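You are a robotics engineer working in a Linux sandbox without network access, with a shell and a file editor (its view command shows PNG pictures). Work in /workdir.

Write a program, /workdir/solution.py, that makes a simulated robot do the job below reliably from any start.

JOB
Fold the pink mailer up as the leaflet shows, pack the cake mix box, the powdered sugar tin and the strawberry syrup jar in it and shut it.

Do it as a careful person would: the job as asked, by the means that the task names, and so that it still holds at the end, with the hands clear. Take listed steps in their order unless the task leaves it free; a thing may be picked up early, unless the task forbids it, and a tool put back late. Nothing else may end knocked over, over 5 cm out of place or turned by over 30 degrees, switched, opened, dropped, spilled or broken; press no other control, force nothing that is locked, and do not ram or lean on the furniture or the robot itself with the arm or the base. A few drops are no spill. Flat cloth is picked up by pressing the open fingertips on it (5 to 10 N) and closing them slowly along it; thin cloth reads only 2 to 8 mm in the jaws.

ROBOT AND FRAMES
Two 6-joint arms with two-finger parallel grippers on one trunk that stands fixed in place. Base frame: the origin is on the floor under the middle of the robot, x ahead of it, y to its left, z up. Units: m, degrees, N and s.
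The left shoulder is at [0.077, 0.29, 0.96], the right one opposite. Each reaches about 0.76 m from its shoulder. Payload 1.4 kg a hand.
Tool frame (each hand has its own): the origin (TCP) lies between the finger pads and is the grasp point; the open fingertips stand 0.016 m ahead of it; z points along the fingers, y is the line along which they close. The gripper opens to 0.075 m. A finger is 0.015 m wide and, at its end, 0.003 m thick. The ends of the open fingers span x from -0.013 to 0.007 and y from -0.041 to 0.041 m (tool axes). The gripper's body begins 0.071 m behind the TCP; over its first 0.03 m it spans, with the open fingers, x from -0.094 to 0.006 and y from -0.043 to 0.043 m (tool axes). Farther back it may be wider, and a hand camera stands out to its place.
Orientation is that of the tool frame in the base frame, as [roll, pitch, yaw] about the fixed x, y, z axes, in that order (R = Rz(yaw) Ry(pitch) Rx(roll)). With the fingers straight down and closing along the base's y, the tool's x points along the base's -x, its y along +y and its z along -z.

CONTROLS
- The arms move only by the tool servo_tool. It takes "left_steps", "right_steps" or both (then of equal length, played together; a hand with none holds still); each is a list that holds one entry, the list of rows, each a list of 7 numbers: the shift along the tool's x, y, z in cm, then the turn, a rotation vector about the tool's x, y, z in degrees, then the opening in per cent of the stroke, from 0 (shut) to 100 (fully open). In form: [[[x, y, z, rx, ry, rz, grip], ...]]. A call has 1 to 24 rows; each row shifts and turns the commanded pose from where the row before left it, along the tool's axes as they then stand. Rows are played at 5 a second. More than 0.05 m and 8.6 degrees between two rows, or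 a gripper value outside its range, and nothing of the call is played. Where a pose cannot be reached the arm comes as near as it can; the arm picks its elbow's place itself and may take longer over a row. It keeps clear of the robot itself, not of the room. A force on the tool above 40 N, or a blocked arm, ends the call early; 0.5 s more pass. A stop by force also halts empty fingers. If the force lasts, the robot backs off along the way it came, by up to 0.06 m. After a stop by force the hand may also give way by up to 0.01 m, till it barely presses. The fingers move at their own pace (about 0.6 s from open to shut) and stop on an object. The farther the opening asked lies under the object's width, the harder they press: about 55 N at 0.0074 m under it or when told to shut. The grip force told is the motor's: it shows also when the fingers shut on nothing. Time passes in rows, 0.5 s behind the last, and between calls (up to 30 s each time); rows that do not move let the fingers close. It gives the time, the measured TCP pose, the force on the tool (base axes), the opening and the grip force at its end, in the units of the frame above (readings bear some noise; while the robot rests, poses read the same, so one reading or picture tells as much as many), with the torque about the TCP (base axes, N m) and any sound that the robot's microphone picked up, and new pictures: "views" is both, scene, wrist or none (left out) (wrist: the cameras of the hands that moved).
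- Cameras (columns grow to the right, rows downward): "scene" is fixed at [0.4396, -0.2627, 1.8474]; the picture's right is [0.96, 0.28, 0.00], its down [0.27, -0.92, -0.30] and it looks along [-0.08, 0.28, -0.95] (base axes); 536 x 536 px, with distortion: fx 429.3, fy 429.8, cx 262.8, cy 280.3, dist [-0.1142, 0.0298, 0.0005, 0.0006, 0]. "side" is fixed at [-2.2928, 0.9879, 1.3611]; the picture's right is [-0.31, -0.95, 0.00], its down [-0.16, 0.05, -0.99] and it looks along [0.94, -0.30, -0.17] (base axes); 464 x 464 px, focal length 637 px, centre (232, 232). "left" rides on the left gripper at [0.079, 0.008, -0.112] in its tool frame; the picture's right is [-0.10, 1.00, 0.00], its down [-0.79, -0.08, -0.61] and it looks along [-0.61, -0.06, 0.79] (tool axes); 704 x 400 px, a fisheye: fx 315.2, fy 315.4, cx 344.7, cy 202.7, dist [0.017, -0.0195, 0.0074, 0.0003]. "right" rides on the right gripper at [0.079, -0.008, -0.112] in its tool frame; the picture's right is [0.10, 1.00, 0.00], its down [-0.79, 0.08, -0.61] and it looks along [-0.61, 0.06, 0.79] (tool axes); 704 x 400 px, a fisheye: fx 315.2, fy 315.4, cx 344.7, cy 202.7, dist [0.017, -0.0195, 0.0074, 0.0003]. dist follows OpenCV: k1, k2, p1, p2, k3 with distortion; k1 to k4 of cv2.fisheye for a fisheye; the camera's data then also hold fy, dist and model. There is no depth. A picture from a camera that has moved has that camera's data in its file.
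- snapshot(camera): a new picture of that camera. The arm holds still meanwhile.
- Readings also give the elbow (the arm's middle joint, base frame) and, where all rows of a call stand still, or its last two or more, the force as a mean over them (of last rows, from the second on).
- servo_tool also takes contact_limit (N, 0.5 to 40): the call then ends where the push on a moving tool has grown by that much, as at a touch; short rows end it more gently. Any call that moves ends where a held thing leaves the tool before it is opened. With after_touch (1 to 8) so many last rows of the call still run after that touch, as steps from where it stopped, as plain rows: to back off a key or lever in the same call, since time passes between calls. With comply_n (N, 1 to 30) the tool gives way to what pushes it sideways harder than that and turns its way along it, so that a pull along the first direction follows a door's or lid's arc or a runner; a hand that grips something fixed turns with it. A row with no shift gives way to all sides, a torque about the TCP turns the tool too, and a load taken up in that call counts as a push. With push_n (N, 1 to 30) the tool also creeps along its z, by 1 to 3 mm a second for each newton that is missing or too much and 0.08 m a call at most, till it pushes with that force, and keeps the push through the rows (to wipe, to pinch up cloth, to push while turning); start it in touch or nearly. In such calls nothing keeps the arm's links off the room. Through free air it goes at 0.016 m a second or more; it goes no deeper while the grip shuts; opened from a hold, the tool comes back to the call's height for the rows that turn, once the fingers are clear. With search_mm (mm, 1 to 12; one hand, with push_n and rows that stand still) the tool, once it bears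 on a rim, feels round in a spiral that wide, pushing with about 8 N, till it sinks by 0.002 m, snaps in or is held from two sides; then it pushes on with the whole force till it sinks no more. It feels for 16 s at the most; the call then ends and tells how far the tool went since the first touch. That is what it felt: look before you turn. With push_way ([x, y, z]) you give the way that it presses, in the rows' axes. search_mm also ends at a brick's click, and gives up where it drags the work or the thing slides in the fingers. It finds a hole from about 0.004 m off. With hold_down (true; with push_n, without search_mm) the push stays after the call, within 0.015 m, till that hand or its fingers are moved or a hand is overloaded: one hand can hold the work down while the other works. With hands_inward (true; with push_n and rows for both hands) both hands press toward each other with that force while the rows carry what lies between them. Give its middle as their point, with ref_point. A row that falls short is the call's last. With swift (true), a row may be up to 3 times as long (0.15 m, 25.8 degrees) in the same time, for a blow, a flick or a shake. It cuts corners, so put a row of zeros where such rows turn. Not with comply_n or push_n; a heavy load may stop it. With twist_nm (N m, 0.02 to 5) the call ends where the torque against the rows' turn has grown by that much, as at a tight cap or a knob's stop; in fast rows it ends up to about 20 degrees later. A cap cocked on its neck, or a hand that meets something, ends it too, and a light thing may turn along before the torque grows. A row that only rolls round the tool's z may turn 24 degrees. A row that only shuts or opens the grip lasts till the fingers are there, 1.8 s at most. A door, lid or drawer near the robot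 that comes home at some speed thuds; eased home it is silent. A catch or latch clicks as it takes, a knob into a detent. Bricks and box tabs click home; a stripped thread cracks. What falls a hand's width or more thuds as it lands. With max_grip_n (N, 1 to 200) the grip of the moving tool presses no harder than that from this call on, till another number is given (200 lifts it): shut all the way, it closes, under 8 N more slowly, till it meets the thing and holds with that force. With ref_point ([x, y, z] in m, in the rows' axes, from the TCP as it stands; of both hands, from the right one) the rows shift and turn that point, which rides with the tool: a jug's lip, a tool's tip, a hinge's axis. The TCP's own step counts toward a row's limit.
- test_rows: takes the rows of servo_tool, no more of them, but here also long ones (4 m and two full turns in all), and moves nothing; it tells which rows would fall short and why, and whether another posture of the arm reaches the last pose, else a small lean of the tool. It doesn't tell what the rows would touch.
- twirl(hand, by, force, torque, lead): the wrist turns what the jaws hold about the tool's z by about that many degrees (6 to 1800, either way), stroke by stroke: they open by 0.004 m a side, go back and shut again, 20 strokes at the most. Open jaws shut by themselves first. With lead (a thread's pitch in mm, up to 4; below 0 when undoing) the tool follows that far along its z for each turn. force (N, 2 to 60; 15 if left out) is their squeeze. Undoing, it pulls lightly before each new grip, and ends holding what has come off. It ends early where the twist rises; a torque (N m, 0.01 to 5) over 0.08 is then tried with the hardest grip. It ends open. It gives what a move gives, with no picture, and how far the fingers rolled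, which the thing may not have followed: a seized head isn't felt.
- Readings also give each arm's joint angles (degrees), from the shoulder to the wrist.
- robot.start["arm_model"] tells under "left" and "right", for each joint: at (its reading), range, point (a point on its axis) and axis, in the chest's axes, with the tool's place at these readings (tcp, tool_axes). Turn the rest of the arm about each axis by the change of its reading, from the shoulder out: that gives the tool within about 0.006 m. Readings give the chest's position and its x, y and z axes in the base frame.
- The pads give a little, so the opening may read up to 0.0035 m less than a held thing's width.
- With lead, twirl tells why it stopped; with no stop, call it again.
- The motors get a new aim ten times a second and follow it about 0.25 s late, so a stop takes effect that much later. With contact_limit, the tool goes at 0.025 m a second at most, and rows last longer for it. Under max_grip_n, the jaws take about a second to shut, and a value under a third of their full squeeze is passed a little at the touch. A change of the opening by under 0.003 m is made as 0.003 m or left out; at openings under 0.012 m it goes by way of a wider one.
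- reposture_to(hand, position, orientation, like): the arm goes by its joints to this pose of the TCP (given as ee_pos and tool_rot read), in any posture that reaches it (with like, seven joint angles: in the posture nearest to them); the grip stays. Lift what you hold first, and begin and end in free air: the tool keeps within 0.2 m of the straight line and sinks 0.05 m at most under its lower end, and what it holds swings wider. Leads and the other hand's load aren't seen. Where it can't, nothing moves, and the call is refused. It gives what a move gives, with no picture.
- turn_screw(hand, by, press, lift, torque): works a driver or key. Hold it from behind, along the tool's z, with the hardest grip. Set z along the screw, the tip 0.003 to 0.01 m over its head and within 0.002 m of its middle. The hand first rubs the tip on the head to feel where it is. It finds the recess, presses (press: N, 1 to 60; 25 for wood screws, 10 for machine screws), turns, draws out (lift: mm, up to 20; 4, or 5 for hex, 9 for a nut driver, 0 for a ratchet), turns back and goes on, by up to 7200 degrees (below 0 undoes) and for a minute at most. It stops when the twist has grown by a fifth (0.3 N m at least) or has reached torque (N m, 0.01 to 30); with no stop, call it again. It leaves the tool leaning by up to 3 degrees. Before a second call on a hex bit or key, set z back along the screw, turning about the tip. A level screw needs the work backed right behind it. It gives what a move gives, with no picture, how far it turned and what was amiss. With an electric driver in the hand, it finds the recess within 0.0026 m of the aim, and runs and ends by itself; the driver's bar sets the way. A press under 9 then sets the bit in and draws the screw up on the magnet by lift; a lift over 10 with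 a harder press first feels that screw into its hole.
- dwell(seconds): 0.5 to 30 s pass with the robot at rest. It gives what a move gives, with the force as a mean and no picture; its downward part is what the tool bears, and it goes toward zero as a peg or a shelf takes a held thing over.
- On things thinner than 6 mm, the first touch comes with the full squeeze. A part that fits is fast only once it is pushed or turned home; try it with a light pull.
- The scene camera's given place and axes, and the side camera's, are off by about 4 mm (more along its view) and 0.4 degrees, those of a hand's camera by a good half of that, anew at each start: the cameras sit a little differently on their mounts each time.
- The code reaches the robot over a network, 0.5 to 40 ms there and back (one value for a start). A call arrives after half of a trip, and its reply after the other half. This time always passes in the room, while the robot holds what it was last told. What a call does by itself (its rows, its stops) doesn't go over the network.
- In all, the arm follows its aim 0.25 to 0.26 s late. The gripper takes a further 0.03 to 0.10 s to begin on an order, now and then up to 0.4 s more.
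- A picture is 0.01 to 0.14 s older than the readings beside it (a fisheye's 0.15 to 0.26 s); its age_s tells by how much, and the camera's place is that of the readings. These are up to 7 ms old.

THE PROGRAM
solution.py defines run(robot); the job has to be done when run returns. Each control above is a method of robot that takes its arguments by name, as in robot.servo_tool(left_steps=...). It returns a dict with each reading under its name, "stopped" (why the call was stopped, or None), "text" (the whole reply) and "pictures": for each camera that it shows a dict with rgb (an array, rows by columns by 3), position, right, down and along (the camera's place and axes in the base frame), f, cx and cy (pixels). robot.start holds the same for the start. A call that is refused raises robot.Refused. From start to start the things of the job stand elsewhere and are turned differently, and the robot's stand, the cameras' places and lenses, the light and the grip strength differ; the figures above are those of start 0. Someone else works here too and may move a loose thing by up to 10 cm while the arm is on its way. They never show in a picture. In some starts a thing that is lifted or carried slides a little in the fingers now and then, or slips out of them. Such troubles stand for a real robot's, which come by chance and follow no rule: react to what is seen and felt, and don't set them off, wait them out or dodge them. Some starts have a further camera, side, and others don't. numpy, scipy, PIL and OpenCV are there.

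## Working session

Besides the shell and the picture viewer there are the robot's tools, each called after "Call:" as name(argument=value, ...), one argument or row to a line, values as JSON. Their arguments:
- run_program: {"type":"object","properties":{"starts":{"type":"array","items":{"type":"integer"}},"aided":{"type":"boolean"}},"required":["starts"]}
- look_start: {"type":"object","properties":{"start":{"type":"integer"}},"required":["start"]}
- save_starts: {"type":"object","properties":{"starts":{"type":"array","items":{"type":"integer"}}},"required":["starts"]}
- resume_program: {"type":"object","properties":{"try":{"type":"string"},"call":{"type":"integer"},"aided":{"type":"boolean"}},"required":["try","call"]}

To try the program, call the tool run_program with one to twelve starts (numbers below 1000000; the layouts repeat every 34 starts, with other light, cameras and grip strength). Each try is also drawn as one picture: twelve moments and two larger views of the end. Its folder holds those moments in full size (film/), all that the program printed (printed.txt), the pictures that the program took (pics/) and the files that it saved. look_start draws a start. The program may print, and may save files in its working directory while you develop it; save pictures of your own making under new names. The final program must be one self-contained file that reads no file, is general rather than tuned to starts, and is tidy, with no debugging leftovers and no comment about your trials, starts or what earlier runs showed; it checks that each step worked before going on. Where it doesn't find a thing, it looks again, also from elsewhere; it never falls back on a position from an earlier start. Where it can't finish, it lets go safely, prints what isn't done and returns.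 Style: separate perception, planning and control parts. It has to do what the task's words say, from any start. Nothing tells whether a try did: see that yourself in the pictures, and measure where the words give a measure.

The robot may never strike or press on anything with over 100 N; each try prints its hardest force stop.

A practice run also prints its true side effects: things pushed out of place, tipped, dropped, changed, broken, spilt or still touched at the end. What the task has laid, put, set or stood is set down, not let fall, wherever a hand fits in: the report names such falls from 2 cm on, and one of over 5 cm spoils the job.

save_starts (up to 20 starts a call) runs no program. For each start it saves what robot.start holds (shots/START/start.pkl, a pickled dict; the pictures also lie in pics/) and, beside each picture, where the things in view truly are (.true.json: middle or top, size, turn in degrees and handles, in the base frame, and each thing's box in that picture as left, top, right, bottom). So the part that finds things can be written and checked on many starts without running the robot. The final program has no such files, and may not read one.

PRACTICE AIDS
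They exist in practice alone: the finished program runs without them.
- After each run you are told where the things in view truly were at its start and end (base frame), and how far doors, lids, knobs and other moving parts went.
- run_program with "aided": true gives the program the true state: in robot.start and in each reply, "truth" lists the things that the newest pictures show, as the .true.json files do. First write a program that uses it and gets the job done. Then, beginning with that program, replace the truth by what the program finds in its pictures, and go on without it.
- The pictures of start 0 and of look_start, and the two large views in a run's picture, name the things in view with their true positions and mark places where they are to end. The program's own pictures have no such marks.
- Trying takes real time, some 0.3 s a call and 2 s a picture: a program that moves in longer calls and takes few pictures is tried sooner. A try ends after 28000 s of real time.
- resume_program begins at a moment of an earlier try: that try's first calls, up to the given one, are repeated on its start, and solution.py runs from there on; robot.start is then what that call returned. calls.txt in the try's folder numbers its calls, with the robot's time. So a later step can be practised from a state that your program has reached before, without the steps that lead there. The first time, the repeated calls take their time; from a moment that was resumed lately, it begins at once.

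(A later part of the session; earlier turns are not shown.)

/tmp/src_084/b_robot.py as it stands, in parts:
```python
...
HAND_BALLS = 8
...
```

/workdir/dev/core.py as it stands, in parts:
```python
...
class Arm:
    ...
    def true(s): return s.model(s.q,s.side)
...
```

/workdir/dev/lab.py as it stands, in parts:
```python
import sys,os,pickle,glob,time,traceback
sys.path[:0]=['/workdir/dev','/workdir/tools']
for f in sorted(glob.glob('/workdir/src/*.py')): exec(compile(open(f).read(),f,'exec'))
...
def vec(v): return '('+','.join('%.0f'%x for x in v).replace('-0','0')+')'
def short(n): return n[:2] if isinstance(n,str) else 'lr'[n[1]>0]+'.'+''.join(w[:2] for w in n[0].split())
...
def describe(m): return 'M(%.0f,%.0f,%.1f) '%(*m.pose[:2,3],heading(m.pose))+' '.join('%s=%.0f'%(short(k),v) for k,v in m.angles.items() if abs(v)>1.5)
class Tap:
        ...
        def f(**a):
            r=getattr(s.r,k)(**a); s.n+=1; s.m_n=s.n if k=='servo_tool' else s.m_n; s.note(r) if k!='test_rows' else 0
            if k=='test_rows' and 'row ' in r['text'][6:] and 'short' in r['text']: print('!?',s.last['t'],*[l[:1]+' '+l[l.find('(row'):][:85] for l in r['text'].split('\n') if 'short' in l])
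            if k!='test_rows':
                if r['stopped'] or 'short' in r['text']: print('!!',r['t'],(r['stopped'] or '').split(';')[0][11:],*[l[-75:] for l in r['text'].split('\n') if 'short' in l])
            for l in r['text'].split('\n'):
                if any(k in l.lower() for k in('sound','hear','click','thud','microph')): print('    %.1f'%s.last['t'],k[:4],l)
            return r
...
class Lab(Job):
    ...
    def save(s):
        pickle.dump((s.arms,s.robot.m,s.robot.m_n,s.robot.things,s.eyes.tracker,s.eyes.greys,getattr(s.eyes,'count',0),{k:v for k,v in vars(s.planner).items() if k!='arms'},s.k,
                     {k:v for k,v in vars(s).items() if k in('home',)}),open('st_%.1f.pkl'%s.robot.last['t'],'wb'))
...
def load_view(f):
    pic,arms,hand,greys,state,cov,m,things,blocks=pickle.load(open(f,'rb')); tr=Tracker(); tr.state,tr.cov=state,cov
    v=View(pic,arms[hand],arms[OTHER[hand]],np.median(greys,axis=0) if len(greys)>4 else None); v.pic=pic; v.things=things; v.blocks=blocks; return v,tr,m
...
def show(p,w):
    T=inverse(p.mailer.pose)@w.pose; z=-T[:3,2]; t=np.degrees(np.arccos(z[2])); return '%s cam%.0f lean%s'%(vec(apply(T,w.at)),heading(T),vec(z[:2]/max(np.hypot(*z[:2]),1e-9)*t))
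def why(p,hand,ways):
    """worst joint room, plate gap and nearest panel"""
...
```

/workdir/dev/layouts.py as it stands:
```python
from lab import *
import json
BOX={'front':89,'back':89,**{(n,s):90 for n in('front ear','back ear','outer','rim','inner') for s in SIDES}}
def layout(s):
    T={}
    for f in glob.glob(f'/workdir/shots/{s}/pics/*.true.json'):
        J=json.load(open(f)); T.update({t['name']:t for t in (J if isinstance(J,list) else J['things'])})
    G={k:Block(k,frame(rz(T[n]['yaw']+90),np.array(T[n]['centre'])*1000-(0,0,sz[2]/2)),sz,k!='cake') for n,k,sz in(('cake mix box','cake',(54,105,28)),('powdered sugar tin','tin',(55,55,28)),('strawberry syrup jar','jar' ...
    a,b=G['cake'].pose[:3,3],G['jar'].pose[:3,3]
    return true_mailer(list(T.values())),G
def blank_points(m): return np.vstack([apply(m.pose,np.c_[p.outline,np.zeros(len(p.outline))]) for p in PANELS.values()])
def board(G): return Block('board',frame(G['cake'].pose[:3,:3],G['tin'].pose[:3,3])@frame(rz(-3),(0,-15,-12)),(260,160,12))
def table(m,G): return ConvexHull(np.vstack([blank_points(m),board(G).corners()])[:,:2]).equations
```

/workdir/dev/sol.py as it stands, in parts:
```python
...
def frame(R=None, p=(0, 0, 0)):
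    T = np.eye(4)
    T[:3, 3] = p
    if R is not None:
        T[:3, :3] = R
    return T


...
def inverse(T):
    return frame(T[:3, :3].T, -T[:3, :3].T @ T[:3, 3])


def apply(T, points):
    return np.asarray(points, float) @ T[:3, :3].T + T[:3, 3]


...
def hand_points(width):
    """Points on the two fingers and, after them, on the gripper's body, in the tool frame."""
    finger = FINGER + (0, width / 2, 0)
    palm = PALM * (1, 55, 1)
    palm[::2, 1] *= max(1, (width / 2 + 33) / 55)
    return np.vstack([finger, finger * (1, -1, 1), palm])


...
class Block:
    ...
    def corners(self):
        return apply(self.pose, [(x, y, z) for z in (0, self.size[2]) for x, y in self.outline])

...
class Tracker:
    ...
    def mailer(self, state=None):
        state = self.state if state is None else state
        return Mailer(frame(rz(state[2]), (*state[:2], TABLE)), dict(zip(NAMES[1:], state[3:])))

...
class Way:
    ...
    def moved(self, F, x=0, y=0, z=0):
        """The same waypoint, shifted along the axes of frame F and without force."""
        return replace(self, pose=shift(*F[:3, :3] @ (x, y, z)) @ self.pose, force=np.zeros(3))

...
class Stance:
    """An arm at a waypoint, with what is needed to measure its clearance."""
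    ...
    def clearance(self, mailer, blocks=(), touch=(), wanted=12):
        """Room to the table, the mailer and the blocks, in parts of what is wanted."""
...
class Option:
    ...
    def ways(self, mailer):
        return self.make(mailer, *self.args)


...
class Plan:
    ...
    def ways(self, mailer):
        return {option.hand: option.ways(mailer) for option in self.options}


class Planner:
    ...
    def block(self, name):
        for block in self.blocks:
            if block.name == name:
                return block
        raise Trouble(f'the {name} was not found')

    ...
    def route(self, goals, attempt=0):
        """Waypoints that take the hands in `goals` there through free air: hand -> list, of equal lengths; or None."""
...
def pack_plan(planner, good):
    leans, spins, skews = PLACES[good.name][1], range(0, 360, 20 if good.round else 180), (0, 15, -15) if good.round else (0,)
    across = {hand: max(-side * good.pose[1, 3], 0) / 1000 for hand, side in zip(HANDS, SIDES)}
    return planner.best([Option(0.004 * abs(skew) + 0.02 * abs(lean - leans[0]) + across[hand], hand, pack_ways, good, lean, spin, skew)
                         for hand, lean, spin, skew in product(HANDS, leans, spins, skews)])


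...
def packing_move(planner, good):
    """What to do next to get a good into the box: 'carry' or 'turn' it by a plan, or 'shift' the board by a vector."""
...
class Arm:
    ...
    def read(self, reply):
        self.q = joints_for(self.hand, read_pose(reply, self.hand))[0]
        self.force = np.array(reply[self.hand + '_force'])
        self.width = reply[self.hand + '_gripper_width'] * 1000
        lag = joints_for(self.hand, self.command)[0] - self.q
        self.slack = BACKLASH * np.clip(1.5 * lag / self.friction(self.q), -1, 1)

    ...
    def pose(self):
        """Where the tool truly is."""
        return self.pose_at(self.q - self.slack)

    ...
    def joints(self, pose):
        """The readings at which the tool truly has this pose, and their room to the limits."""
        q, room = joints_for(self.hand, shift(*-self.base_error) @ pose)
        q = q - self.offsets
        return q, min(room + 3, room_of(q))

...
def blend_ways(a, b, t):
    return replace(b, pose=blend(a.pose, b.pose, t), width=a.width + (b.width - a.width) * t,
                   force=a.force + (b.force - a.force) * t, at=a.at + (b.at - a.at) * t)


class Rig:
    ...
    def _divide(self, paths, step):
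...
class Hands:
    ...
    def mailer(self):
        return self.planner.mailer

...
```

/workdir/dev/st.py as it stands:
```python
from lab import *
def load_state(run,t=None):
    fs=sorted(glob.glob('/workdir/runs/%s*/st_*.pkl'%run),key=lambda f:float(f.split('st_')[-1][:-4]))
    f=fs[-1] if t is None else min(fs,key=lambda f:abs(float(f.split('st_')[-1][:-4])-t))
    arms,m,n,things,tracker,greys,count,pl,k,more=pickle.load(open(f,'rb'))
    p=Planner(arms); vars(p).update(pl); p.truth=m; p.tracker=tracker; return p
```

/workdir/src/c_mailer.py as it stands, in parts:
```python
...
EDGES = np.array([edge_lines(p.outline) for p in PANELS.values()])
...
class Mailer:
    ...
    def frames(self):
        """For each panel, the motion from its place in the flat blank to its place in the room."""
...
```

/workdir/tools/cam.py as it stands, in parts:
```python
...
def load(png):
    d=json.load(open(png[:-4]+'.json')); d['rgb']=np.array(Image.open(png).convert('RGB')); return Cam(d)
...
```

View /workdir/v/m.png

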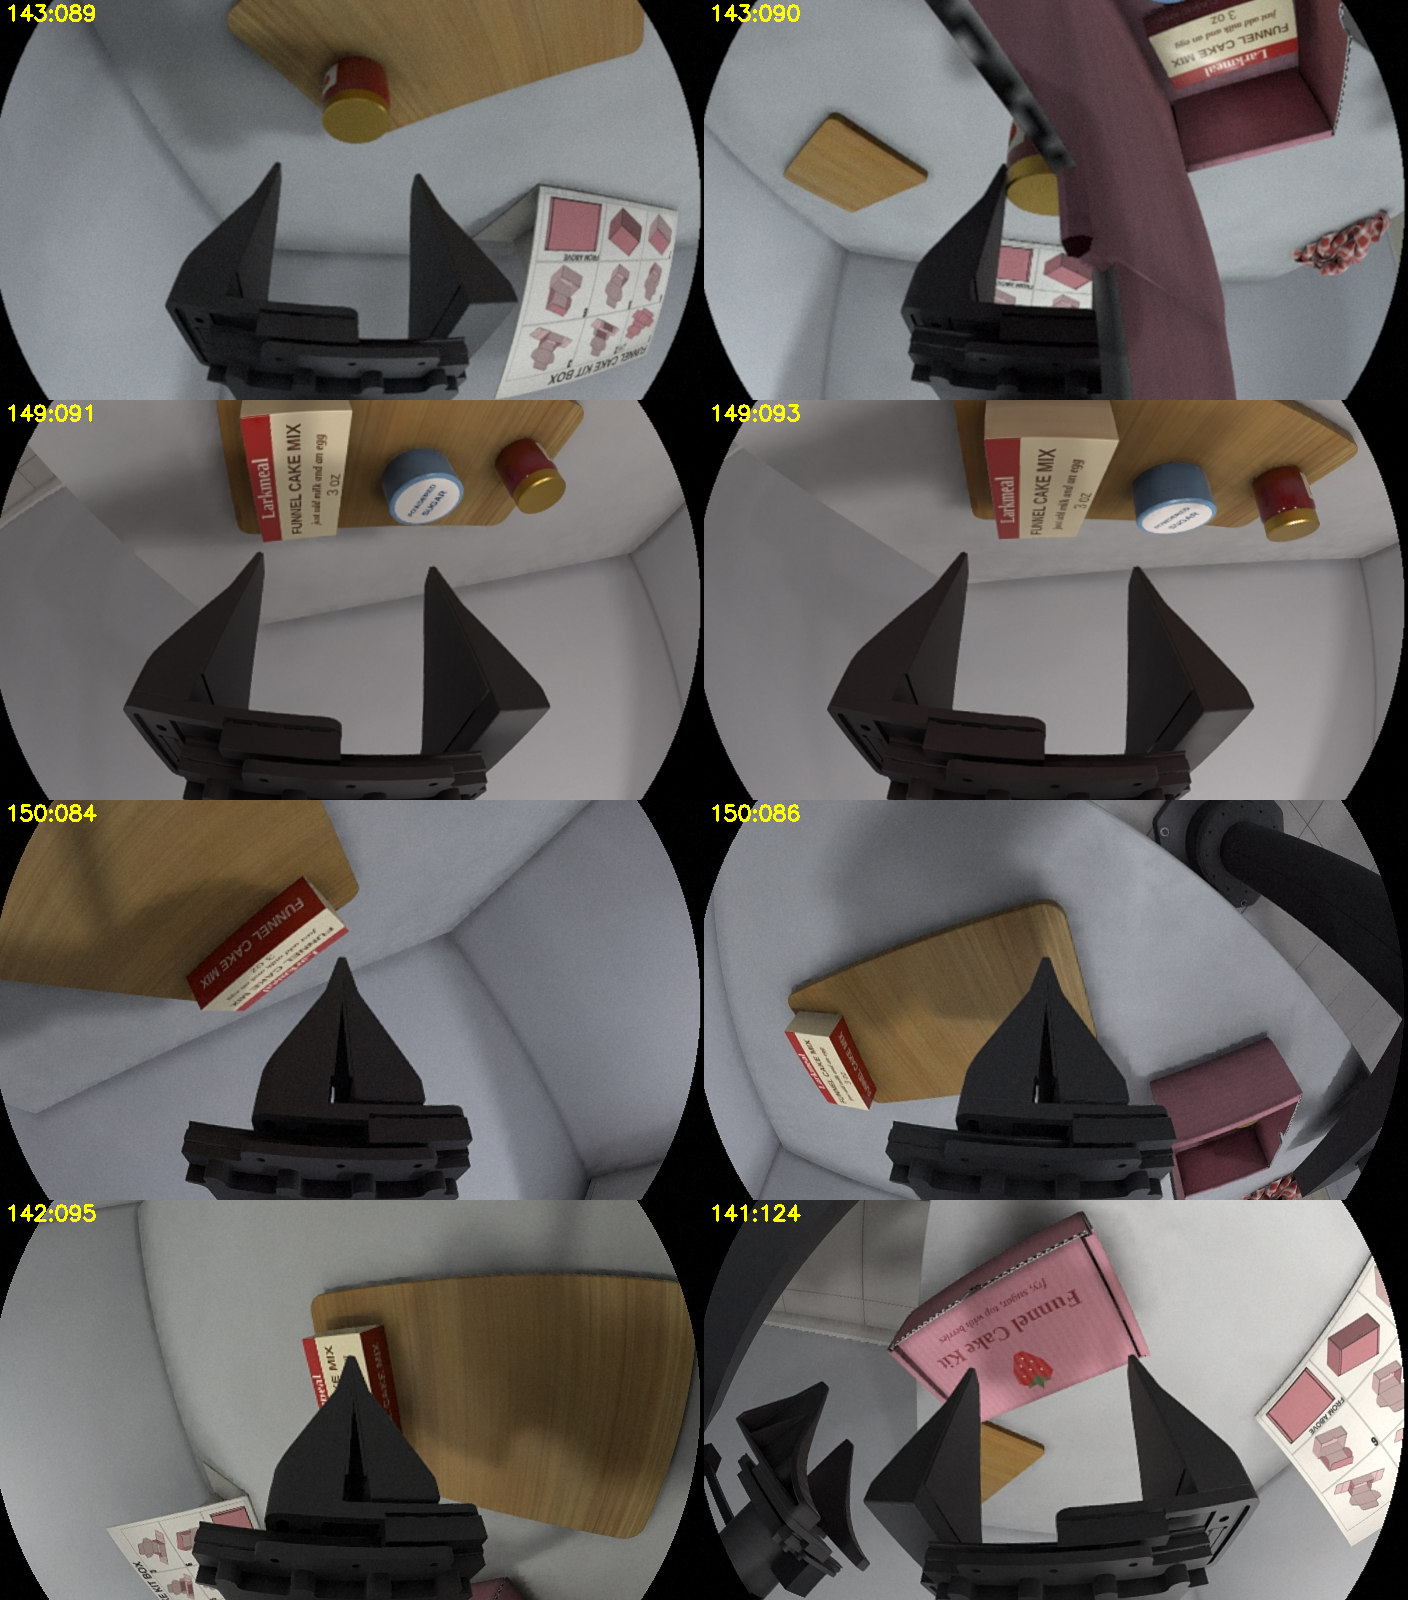

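```bash
cd /workdir && ls runs/086_start149/film runs/086_start149/st_7* runs/086_start143/st_7* runs/086_start150/st_6*; sed -n '800,830p' runs/086_start143/calls.txt | cut -c1-150 | head -5; grep -n "" runs/086_start143/calls.txt | sed -n '738,790p' | cut -c1-110 | grep -v test_rows; cat src/b_robot.py | sed -n '60,127p'
```

```text
runs/086_start143/st_708.1.pkl
runs/086_start143/st_711.8.pkl
runs/086_start149/st_725.1.pkl
runs/086_start149/st_736.7.pkl
runs/086_start149/st_772.8.pkl
runs/086_start149/st_778.2.pkl
runs/086_start150/st_634.2.pkl
runs/086_start150/st_637.5.pkl
runs/086_start150/st_670.4.pkl
runs/086_start150/st_674.5.pkl
runs/086_start150/st_690.1.pkl

runs/086_start149/film:
00_0s.png
01_58s.png
02_102s.png
03_160s.png
04_247s.png
05_374s.png
06_484s.png
07_584s.png
08_635s.png
09_705s.png
10_800s.png
11_984s.png
739:739 711.8 s servo_tool
740:740 711.8 s snapshot
742:742 714.7 s servo_tool
743:743 714.7 s snapshot
745:745 716.6 s servo_tool
747:747 717.7 s servo_tool
749:749 718.6 s servo_tool
751:751 719.5 s servo_tool
753:753 720.5 s servo_tool
755:755 722.6 s servo_tool
757:757 723.9 s servo_tool
759:759 728.3 s servo_tool
760:760 728.3 s snapshot
762:762 733.8 s servo_tool
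764:764 734.5 s servo_tool
766:766 735.7 s servo_tool
768:768 736.8 s servo_tool
770:770 741.6 s servo_tool
771:771 742.3 s reposture_to
772:772 742.3 s snapshot
773:773 742.4 s snapshot
775:775 747.2 s servo_tool
776:776 747.2 s snapshot
778:778 750.3 s servo_tool
779:779 750.3 s snapshot
781:781 752.4 s servo_tool
782:782 752.4 s snapshot
784:784 755.7 s servo_tool
785:785 755.7 s snapshot
787:787 760.2 s servo_tool
    return np.degrees(min((q - LOW).min(), (HIGH - q).min(), 0.55 * (q[2] + np.arctan2(FOREARM[0], FOREARM[2]) - 0.2)))


def joint_axes(hand, chain):
    """The direction of each joint's axis, and a point on it."""
    axes = np.array([chain[0][:3, 2], chain[0][:3, 1], chain[0][:3, 1], chain[0][:3, 1], chain[3][:3, 2], chain[4][:3, 0]])
    return axes, np.array([MOUNT[hand]] + [chain[i][:3, 3] for i in (0, 1, 2, 4, 4)])


def jacobian(hand, q):
    """Shift (mm) and turn (rad) of the tool for each radian of each joint."""
    chain = links(hand, q)
    axes, points = joint_axes(hand, chain)
    return np.vstack([np.cross(axes, chain[5][:3, 3] - points).T, axes.T])


def weight_torques(hand, q):
    """The torque (N mm) of the arm's own weight on each joint."""
    chain = links(hand, q)
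    axes, points = joint_axes(hand, chain)
    centres = np.array([chain[1][:3, 3], chain[2][:3, 3], chain[4][:3, 3], apply(chain[5], (-40, 0, -100))])
    borne = 9.8 * np.array([1.25, .97, .4, .7]) * (np.arange(4) >= np.array([0, 0, 1, 2, 3, 3])[:, None])
    levers = borne @ centres - borne.sum(1)[:, None] * points
    return levers[:, 0] * axes[:, 1] - levers[:, 1] * axes[:, 0]


def tip(y=0.0):
    """A point between the fingertips, in the tool frame."""
    return np.array([-3, y, 16.])


# Balls that cover an arm: link, centre, radius, and the finger that it rides on. The first ones,
# up to HAND_BALLS, lie within the finer outline of hand_points.
BALLS = np.array(
    [[5, x, s * y, z, r, s] for s in (1, -1)
     for x, y, z, r in [(-4, 4, 4, 8), (-12, 12, -24, 10), (-11, 24, -62, 14), (-93, 22, -61, 13)]] +
    [[5, -59, 45, -95, 14, 0], [5, -59, -45, -95, 14, 0], [5, 92, 0, -122, 16, 0], [5, 36, 0, -115, 13, 0],
     [5, -42, 0, -135, 30, 0], [4, 0, 0, 0, 38, 0], [3, 10, 0, 0, 54, 0], [3, 71, 0, 66, 41, 0],
     [2, -50, 0, -8, 40, 0], [2, -100, 0, -10, 33, 0], [2, -160, 0, -10, 34, 0], [2, -245, 0, -60, 45, 0]], float)
HAND_BALLS = 8
RADII = BALLS[:, 4]


def balls(chain, width):
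    F = np.array(chain)[BALLS[:, 0].astype(int)]
    local = BALLS[:, 1:4] + np.outer(BALLS[:, 5], (0, width / 2, 0))
    return np.einsum('kij,kj->ki', F[:, :3, :3], local) + F[:, :3, 3]


def _finger_points():
    points = []
    for z in (16, 8, 0, -9, -18, -28, -38, -48, -58):
        back = np.interp(-z, [-16, 38, 50], [-9, -57, -90])
        flare = np.interp(-z, [-16, 0, 20, 42, 58], [3, 7, 14, 28, 33])
        points += [(x, y, z) for x in np.linspace(back, 3, int((3 - back) / 12) + 1) for y in (0, flare)]
    return np.array(points)


FINGER = _finger_points()
PALM = np.array([(x, y, z) for x in np.linspace(-94, 5, 9) for y in np.linspace(-1, 1, 9) for z in (-62, -88)])


def hand_points(width):
    """Points on the two fingers and, after them, on the gripper's body, in the tool frame."""
    finger = FINGER + (0, width / 2, 0)
    palm = PALM * (1, 55, 1)
    palm[::2, 1] *= max(1, (width / 2 + 33) / 55)
    return np.vstack([finger, finger * (1, -1, 1), palm])
```

```bash
cd /workdir && cat > /tmp/r.py <<'E'
import sys; sys.path[:0]=['/workdir/dev','/workdir/tools']
from st import *
import lab
def trace(p,hand,ways,tag):
    arm=p.arms[hand]; ws=[arm.goal]+ways; out=[]
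    for a,b in zip(ws,ws[1:]):
        out.append(min(Stance(arm,blend_ways(a,b,t)).clearance(p.mailer,p.blocks,(),1) for t in (.25,.5,.75,1)))
    print(tag,len(ways)); print('  ',[int(x) for x in out]); print('  ',[vec(w.pose[:3,3]) for w in ways[2::3]])
# 143
p=load_state('086_start143',711); print(describe(p.mailer)); print(describe(p.truth))
v,tr,m=load_view(glob.glob('/workdir/runs/086_start143/v_089*')[0])
g=p.block('jar'); plan=pack_plan(p,g); (hand,ways),=plan.ways(p.mailer).items(); arm=p.arms[hand]
over,take,above,lower,put=ways
arm.goal=replace(take.moved(np.eye(4),z=45),width=44); arm.load=apply(inverse(take.pose),g.corners()); arm.holding=True; p.blocks.remove(g)
print(hand,show(p,take),show(p,above), why(p,hand,[above]))
r=p.route({hand:replace(above,width=44)}); trace(p,hand,r[hand],'143')
print(np.degrees(arm.joints(arm.goal.pose)[0]),np.degrees(arm.joints(above.pose)[0]))
p=load_state('086_start149',781); print(describe(p.mailer)); print(describe(p.truth))
g=p.block('cake'); mv,plan=packing_move(p,g); (hand,ways),=plan.ways(p.mailer).items(); arm=p.arms[hand]
print(hand,[show(p,w) for w in ways],why(p,hand,ways))
r=p.route({hand:ways[0]}); trace(p,hand,r[hand],'149'); print(np.degrees(arm.joints(arm.goal.pose)[0]),np.degrees(arm.joints(ways[0].pose)[0]),np.degrees(arm.joints(ways[1].pose)[0]))
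E
python3 /tmp/r.py; python3 - <<'E'
from PIL import Image
import glob
ims=[]
for s in (143,149,150):
    fs=sorted(glob.glob(f'/workdir/runs/086_start{s}/film/*'))
    print([f.split('/')[-1] for f in fs])
E
```

```text
M(403,124,-90.2) fr=90 ba=90 li=-2 r.frea=90 r.baea=90 r.ou=90 r.ri=90 r.in=90 l.frea=90 l.baea=90 l.ou=90 l.ri=90 l.in=90
M(400,127,-90.3) fr=89 l.frea=90 r.frea=90 l.ou=90 r.ou=90 l.ri=94 r.ri=92 l.in=86 r.in=88 ba=89 l.baea=90 r.baea=90
right (407,254,38) cam-94 lean(-2,-26) (37,-43,129) cam-90 lean(0,-26) 
143 24
   [47, 69, 89, 57, 39, 34, 47, 75, 105, 128, 149, 174, 173, 156, 138, 122, 107, 93, 82, 72, 62, 50, 38, 25]
   ['(558,-165,901)', '(434,-97,953)', '(300,-87,985)', '(183,-129,996)', '(224,-74,980)', '(265,-18,955)', '(308,36,921)', '(350,87,882)']
[  1.2  66.5 -55.7  51.8   0.1   7. ] [ 56.3  39.9 -18.3  52.1 -18.8  55.7]
M(380,132,-89.7) fr=89 ba=90 li=-4 r.frea=90 r.baea=90 r.ou=90 r.ri=90 r.in=90 l.frea=90 l.baea=90 l.ou=90 l.ri=90 l.in=90
M(383,137,-88.7) fr=89 l.frea=90 l.ou=90 ba=88 r.frea=90 r.ou=90 l.ri=81 l.baea=90 r.ri=77 r.baea=90 l.in=98 r.in=102
right ['(228,197,86) cam-150 lean(-21,-23)', '(233,203,23) cam-150 lean(-21,-23)', '(214,81,74) cam-6 lean(30,6)', '(207,79,36) cam-6 lean(30,6)', '(207,79,11) cam-6 lean(30,6)'] 3[ 5r.wi:[-94,33,-62]] 4[ 6r.wi:[-94,33,-62]]
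['00_0s.png', '01_49s.png', '02_97s.png', '03_142s.png', '04_199s.png', '05_291s.png', '06_378s.png', '07_515s.png', '08_535s.png', '09_578s.png', '10_660s.png', '11_760s.png']
['00_0s.png', '01_58s.png', '02_102s.png', '03_160s.png', '04_247s.png', '05_374s.png', '06_484s.png', '07_584s.png', '08_635s.png', '09_705s.png', '10_800s.png', '11_984s.png']
['00_0s.png', '01_54s.png', '02_93s.png', '03_140s.png', '04_190s.png', '05_251s.png', '06_351s.png', '07_445s.png', '08_512s.png', '09_574s.png', '10_647s.png', '11_720s.png']Traceback (most recent call last):
  File "/tmp/r.py", line 21, in <module>
    r=p.route({hand:ways[0]}); trace(p,hand,r[hand],'149'); print(np.degrees(arm.joints(arm.goal.pose)[0]),np.degrees(arm.joints(ways[0].pose)[0]),np.degrees(arm.joints(ways[1].pose)[0]))
                                            ~^^^^^^
TypeError: 'NoneType' object is not subscriptable
```

```bash
cd /workdir && python3 - <<'E'
from PIL import Image
ims=[Image.open(f'/workdir/runs/086_start{s}') for s in ('149/film/10_800s.png','143/film/11_760s.png','150/film/10_647s.png')]
print([i.size for i in ims])
W=sum(i.size[0] for i in ims); m=Image.new('RGB',(W,ims[0].size[1])); x=0
for i in ims: m.paste(i,(x,0)); x+=i.size[0]
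m.save('v/m.png')
E
cat > /tmp/r2.py <<'E'
exec(open('/tmp/r.py').read().split('# 143')[0])
p=load_state('086_start149',781)
g=p.block('cake'); mv,plan=packing_move(p,g); (hand,ways),=plan.ways(p.mailer).items(); arm=p.arms[hand]
for w in ways[:2]:
    st=Stance(arm,w); print(np.degrees(arm.joints(w.pose)[0]),st.clearance(p.mailer,p.blocks,w.touch,1),st.clearance(p.truth,p.blocks,w.touch,1)); print(st.true[HAND_BALLS:].round().astype(int).tolist())
print(np.degrees(arm.q),np.degrees(p.arms['left'].q), arm.errors)
for a in range(3):
    r=p.route({hand:ways[0],**({'left':PARKED['left']} if a%2 else {})},a)
    if r: trace(p,hand,r[hand],'149 %d'%a)
E
python3 /tmp/r2.py; sed -n 750,770p runs/086_start149/calls.txt | grep -v test_rows; sed -n 1,58p src/b_robot.py
```

```text
[(640, 400), (640, 400), (640, 400)]
[ 26.5  60.8 -45.4  60.  -26.3  81. ] 12.890598623325957 6.826492410846377
[[597, -73, 955], [524, -125, 943], [483, 23, 897], [510, -21, 919], [537, -73, 975], [526, -64, 1003], [513, -70, 1065], [583, -35, 1020], [467, -94, 1081], [423, -116, 1093], [372, -142, 1110], [287, -185, 1086]]
[ 25.7  65.  -39.   49.1 -26.1  80.1] 14.065192733552479 14.065192733552479
[[602, -78, 892], [530, -130, 880], [489, 18, 834], [516, -26, 856], [543, -78, 912], [532, -69, 940], [519, -75, 1002], [589, -41, 957], [473, -97, 1027], [433, -117, 1048], [384, -141, 1075], [296, -184, 1068]]
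[22.1 32.2 -7.8 45.3  2.8 -0.8] [-20.3   3.6  16.6  64.4  -2.4   2. ] [ 0.   0.   0.   0.  -0.  -0.   2.5  0.9 -1.  -1.3  1.2  4.1 -0.2  0.1  0.1]
149 1 24
   [45, 56, 66, 78, 88, 100, 112, 125, 138, 150, 163, 176, 176, 157, 138, 118, 98, 78, 57, 38, 20, 8, 7, 10]
   ['(475,-172,920)', '(475,-208,942)', '(471,-245,964)', '(465,-281,985)', '(506,-240,957)', '(538,-192,923)', '(560,-141,882)', '(571,-87,838)']
750 778.2 s snapshot
752 796.3 s servo_tool
753 797.1 s reposture_to
754 797.1 s snapshot
756 799.2 s servo_tool
758 800.0 s servo_tool
760 800.8 s servo_tool
762 801.8 s servo_tool
764 807.1 s servo_tool
766 809.3 s servo_tool
767 810.0 s reposture_to
768 810.1 s snapshot
770 826.8 s servo_tool
# ---------------------------------------------------------------------------------------------
# Model of the robot
# ---------------------------------------------------------------------------------------------

HANDS = ('left', 'right')
OTHER = {'left': 'right', 'right': 'left'}
MOUNT = {'left': np.array([60., 300, 960]), 'right': np.array([60., -300, 960])}
UPPER_ARM, FOREARM, WRIST = 264, np.array([245., 0, 60]), 74
FLANGE_TO_TOOL = np.array([[0, 0, 1.], [0, 1, 0], [-1, 0, 0]])
WRIST_TO_TCP = np.array([44, 0, 166.3])
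LOW = np.radians([-148, -88, -88, -88, -88, -118])
HIGH = np.radians([148, 118, 85, 88, 88, 118])
DOWN = np.diag([-1., 1, -1])
CAMERA = np.array([79., 0, -112])       # in the tool frame
OPEN = 75
TABLE = 740
PLATE = np.array(list(product((20, 60, 100, 140), range(-360, 361, 40), [860], [24])))      # balls on the trunk's plate


def links(hand, q):
    """Frames of the shoulder, the elbow, the forearm's end, the two wrist links and the tool."""
    a = np.degrees(q)
    R = rz(a[0])
    shoulder = MOUNT[hand] + 20 * R[:, 0]
    upper = R @ ry(a[1])
    elbow = shoulder + UPPER_ARM * upper[:, 2]
    fore = upper @ ry(a[2])
    end = elbow + fore @ FOREARM
    pitched = fore @ ry(a[3])
    centre = end + WRIST * pitched[:, 0]
    yawed = pitched @ rz(a[4])
    tool = yawed @ rx(a[5]) @ FLANGE_TO_TOOL
    return [frame(R, shoulder), frame(upper, elbow), frame(fore, end), frame(pitched, end),
            frame(yawed, centre), frame(tool, centre + tool @ WRIST_TO_TCP)]


def forward(hand, q):
    return links(hand, q)[-1]


def joints_for(hand, T):
    """Joint angles for a tool pose, and the room (degrees) that they leave to the limits."""
    R = T[:3, :3]
    centre = T[:3, 3] - R @ WRIST_TO_TCP - MOUNT[hand]
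    swing = np.arctan2(centre[1], centre[0])
    W = rz(-np.degrees(swing)) @ R @ FLANGE_TO_TOOL.T
    pitch = np.arctan2(-W[2, 0], W[0, 0])
    x, z = np.hypot(centre[0], centre[1]) - 20 - WRIST * np.cos(pitch), centre[2] + WRIST * np.sin(pitch)
    fore, span = np.linalg.norm(FOREARM), np.hypot(x, z)
    bend = np.arccos(np.clip((span ** 2 - UPPER_ARM ** 2 - fore ** 2) / (2 * UPPER_ARM * fore), -1, 1))
    shoulder = np.arctan2(x, z) - np.arctan2(fore * np.sin(bend), UPPER_ARM + fore * np.cos(bend))
    elbow = bend - np.arctan2(FOREARM[0], FOREARM[2])
    q = np.array([swing, shoulder, elbow, pitch - shoulder - elbow,
                  np.arcsin(np.clip(W[1, 0], -1, 1)), np.arctan2(-W[1, 2], W[1, 1])])
    return q, min(room_of(q), 7 + (UPPER_ARM + fore - span - 8) * 0.9)


def room_of(q):
```

View /workdir/v/m.png

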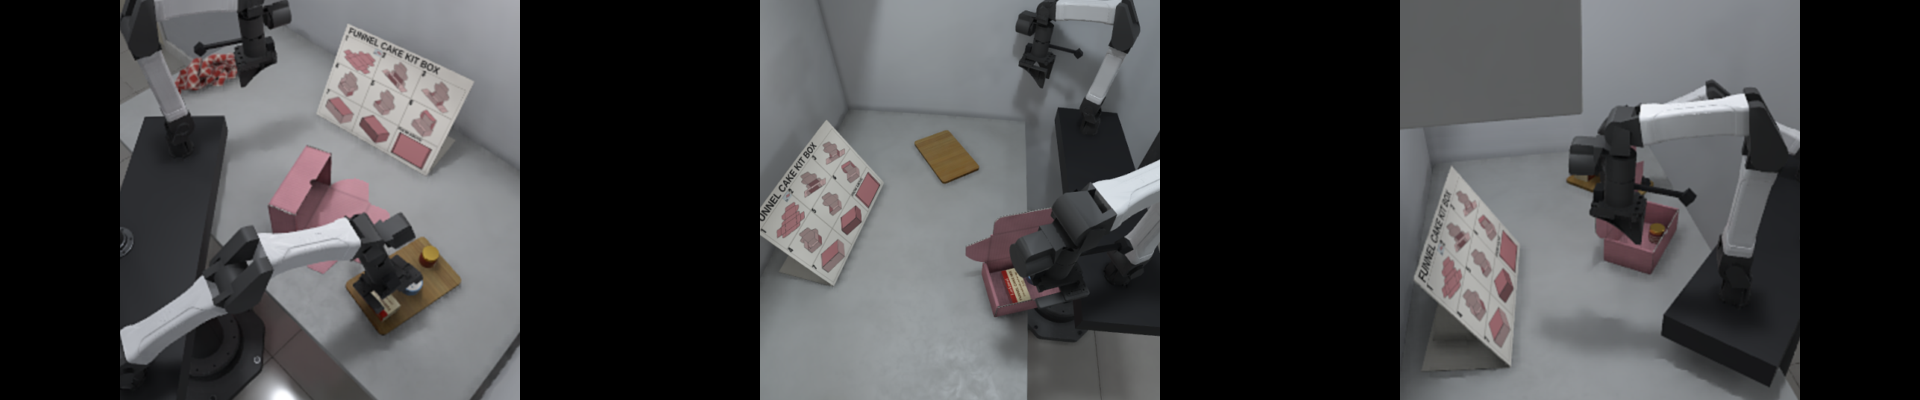

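```bash
cd /workdir && cat > /tmp/r3.py <<'E'
exec(open('/tmp/r.py').read().split('# 143')[0])
def who(p,hand,w):
    st=Stance(p.arms[hand],w); hp=np.vstack([hand_points(w.width),st.load]); pts=np.vstack([apply(w.pose,hp),st.true[HAND_BALLS:]]); rad=np.r_[np.zeros(len(hp)),RADII[HAND_BALLS:]]; b=(1e9,'')
    for k,(n,F) in enumerate(p.mailer.frames().items()):
        l=apply(inverse(F),pts); g=np.hypot((l[:,:2]@EDGES[k][:,:2].T+EDGES[k][:,2]).max(1).clip(0),l[:,2]-1.5)-rad; j=g.argmin()
        b=min(b,(round(g[j]),short(n)+':'+(str(hp[j].astype(int).tolist()) if j<len(hp) else 'B%d'%(j-len(hp)+HAND_BALLS))))
    return b
p=load_state('086_start143',711)
g=p.block('jar'); mv,plan=packing_move(p,g)
pic,arms,hand,greys,state,cov,m,things,blocks=pickle.load(open(glob.glob('/workdir/runs/086_start143/v_089*')[0],'rb'))
p.arms.update(arms); arm=p.arms[hand]; g.pose=frame(g.pose[:3,:3],(663,-282,745))
(hand,ways),=plan.ways(p.mailer).items(); over,take,above,lower,put=ways
arm.goal=replace(take.moved(np.eye(4),z=45),width=44); arm.load=apply(inverse(take.pose),g.corners()); arm.holding=True; p.blocks.remove(g)
r=p.route({hand:replace(above,width=44)}); trace(p,hand,r[hand],'143')
rig=Rig.__new__(Rig); rig.arms=p.arms; d=rig._divide(r,40)[hand]; print(len(d)); print([who(p,hand,w) for w in d])
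print([vec(w.pose[:3,3]) for w in d])
pic,arms,hand,greys,state,cov,m,things,blocks=pickle.load(open(glob.glob('/workdir/runs/086_start143/v_090*')[0],'rb')); print(vec(arms[hand].goal.pose[:3,3]),vec(arms[hand].pose()[:3,3]))
E
python3 /tmp/r3.py; cat src/c_mailer.py | sed -n 1,129p
```

```text
143 24
   [37, 47, 57, 43, 35, 23, -2, -2, -6, -2, 23, 63, 75, 70, 66, 61, 57, 52, 48, 43, 39, 34, 30, 25]
   ['(613,-146,861)', '(535,-34,890)', '(435,45,916)', '(324,87,936)', '(331,88,923)', '(338,88,909)', '(344,87,896)', '(350,87,882)']
15
[(184, 'r.wi:B16'), (147, 'r.wi:B10'), (110, 'r.wi:B10'), (74, 'r.wi:B10'), (43, 'r.wi:B10'), (45, 'r.wi:B10'), (34, 'fl:[5, 55, -88]'), (2, 'fl:[5, 41, -88]'), (0, 'fl:[-9, 22, -48]'), (0, 'fl:B8'), (0, 'fl:[-84, 22, -48]'), (36, 'fl:[-94, 55, -62]'), (76, 'fl:[-94, 55, -62]'), (65, 'fr:[16, 22, 35]'), (29, 'fr:[28, -14, 29]')]
['(649,-244,837)', '(637,-207,846)', '(624,-170,855)', '(607,-135,863)', '(588,-101,872)', '(566,-69,880)', '(540,-40,888)', '(513,-12,896)', '(483,13,904)', '(450,35,912)', '(416,54,919)', '(380,70,926)', '(343,82,933)', '(333,88,918)', '(350,87,882)']
(353,87,886) (353,85,880)
# ---------------------------------------------------------------------------------------------
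# Model of the mailer
# Its frame lies on the table under the middle of the base: x to the right, y toward the lid.
# A side is 1 (right) or -1 (left). A crease's angle is 0 when flat and 90 in the finished box.
# ---------------------------------------------------------------------------------------------

CARD = 3
SIDES = (1, -1)


@dataclass
class Panel:
    parent: object
    crease: tuple       # a point on the crease, in the flat blank
    outward: float      # heading from the crease to the free edge
    length: float
    outline: list


def _panels():
    def both(half):
        return half + [(-x, y) for x, y in half[::-1]]

    panels = {
        'base': Panel(None, (0, 0), 0, 0, both([(108.2, -66.5), (108.2, 66.5)])),
        'front': Panel('base', (0, -66.5), -90, 73, both([(1, -128.5), (7, -131), (11, -139.2), (105, -139.2), (105, -66.5)])),
        'back': Panel('base', (0, 66.5), 90, 73, both([(105, 66.5), (105, 139.4)])),
        'lid': Panel('back', (0, 139.4), 90, 130, both([(97, 139.4), (97, 269.5)])),
        'flap': Panel('lid', (0, 269.5), 90, 66.5, both([(92, 269.5), (92, 320), (88, 330), (78, 336)]))}
    for s in SIDES:
        for name, parent, crease, length, outline in [
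                ('front ear', 'front', (105, -100), 62,
                 [(105, -137.5), (141, -135.5), (167, -121), (167, -74), (164, -70), (105, -70)]),
                ('back ear', 'back', (105, 100), 62,
                 [(105, 70), (164, 70), (167, 74), (167, 121), (141, 135.5), (105, 137.5)]),
                ('outer', 'base', (108.2, 0), 73, [(108.2, -66.8), (181.3, -66.8), (181.3, 66.8), (108.2, 66.8)]),
                ('rim', ('outer', s), (181.3, 0), 6.7, [(181.3, -66.8), (188, -63), (188, 63), (181.3, 66.8)]),
                ('inner', ('rim', s), (188, 0), 71,
                 [(188, -63), (259, -60), (259, -46), (262, -44), (262, -24), (259, -22),
                  (259, 22), (262, 24), (262, 44), (259, 46), (259, 60), (188, 63)]),
                ('wing', 'lid', (97, 218), 64,
                 [(97, 141), (117, 149), (133, 159.5), (146, 174), (161, 197), (161, 240), (97, 262)])]:
            panels[name, s] = Panel(parent, (s * crease[0], crease[1]), 90 - 90 * s, length,
                                    [(s * x, y) for x, y in outline[::s]])
    return panels


PANELS = _panels()
NAMES = list(PANELS)


def edge_lines(outline, count=12):
    """Lines (a, b, c) round an outline's hull; a x + b y + c is how far a point lies outside of each."""
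    lines = ConvexHull(outline).equations
    return np.resize(lines, (count, 3))


def outside(points, edges):
    """How far points lie outside of an outline that is given by its lines."""
    return (points[..., :2] @ edges[:, :2].T + edges[:, 2]).max(-1)


EDGES = np.array([edge_lines(p.outline) for p in PANELS.values()])


@dataclass
class Mailer:
    pose: np.ndarray
    angles: dict = field(default_factory=dict)

    def angle(self, name):
        return self.angles.get(name, 0.0)

    def bent(self, angles):
        return Mailer(self.pose, {**self.angles, **angles})

    def frames(self):
        """For each panel, the motion from its place in the flat blank to its place in the room."""
        frames = {}
        for name, p in PANELS.items():
            frames[name] = frames.get(p.parent, self.pose)
            if self.angle(name):
                axis = np.array([sin(p.outward), -cos(p.outward), 0])
                frames[name] = frames[name] @ about(turn(axis * self.angle(name)), (*p.crease, CARD / 2))
        return frames

    def holds(self, block):
        """Whether a thing stands on the base."""
        return outside(apply(inverse(self.pose), block.corners()), EDGES[0]).max() < 4

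    def crease(self, name):
        """A frame under a crease, fixed to the parent panel: x along it, the flat panel toward -y."""
        p = PANELS[name]
        return self.frames()[p.parent] @ frame(rz(p.outward + 90), (*p.crease, 0))


class Block:
    """An upright box or cylinder; its frame lies in the middle of its foot."""

    def __init__(self, name, pose, size, round_=False):
        self.name, self.pose, self.size, self.round = name, pose, np.array(size, float), round_
        turns = np.arange(0, 360, 30)
        self.outline = self.size[:2] / 2 * (np.c_[cos(turns), sin(turns)] if round_ else [(1, 1), (-1, 1), (-1, -1), (1, -1)])
        self.edges = edge_lines(self.outline)
        self.packed = None      # its pose in the mailer's frame, once it is in there

    def at(self, pose):
        return Block(self.name, pose, self.size, self.round)

    def corners(self):
        return apply(self.pose, [(x, y, z) for z in (0, self.size[2]) for x, y in self.outline])

    def ring(self, height):
        """Points round the outline at a height, and their outward normals."""
        if self.round:
            turns = np.arange(0, 360, 12)
            normals = np.c_[cos(turns), sin(turns), 0 * turns]
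            return normals * (self.size / 2 - LID_STEP * (height > LID_FOOT)) + (0, 0, height), normals
        points = np.vstack([np.linspace(a, b, int(np.sqrt(np.linalg.norm(b - a))) + 2)[1:-1]
                            for a, b in zip(self.outline, np.roll(self.outline, -1, 0))])
        normals = np.trunc(points / self.size[:2] * 2.001)
        return np.c_[points, np.full(len(points), height)], np.c_[normals, np.zeros(len(points))]


BOARD = Block('board', shift(560, -200, TABLE), (260, 160, 12))
GOODS = [Block('cake', np.eye(4), (54, 105, 28)), Block('tin', np.eye(4), (55, 55, 28), True), Block('jar', np.eye(4), (45, 45, 43), True)]
LEAFLET = Block('leaflet', frame(rz(-70), (750, 350, TABLE)), (424, 170, 265))
SHEET = frame(rx(60), (0, -85, 0))      # the leaflet's face, in its frame
LID_FOOT, LID_STEP = 33, 1.8    # the height at which the jar's lid begins, and by how much its radius is less
```

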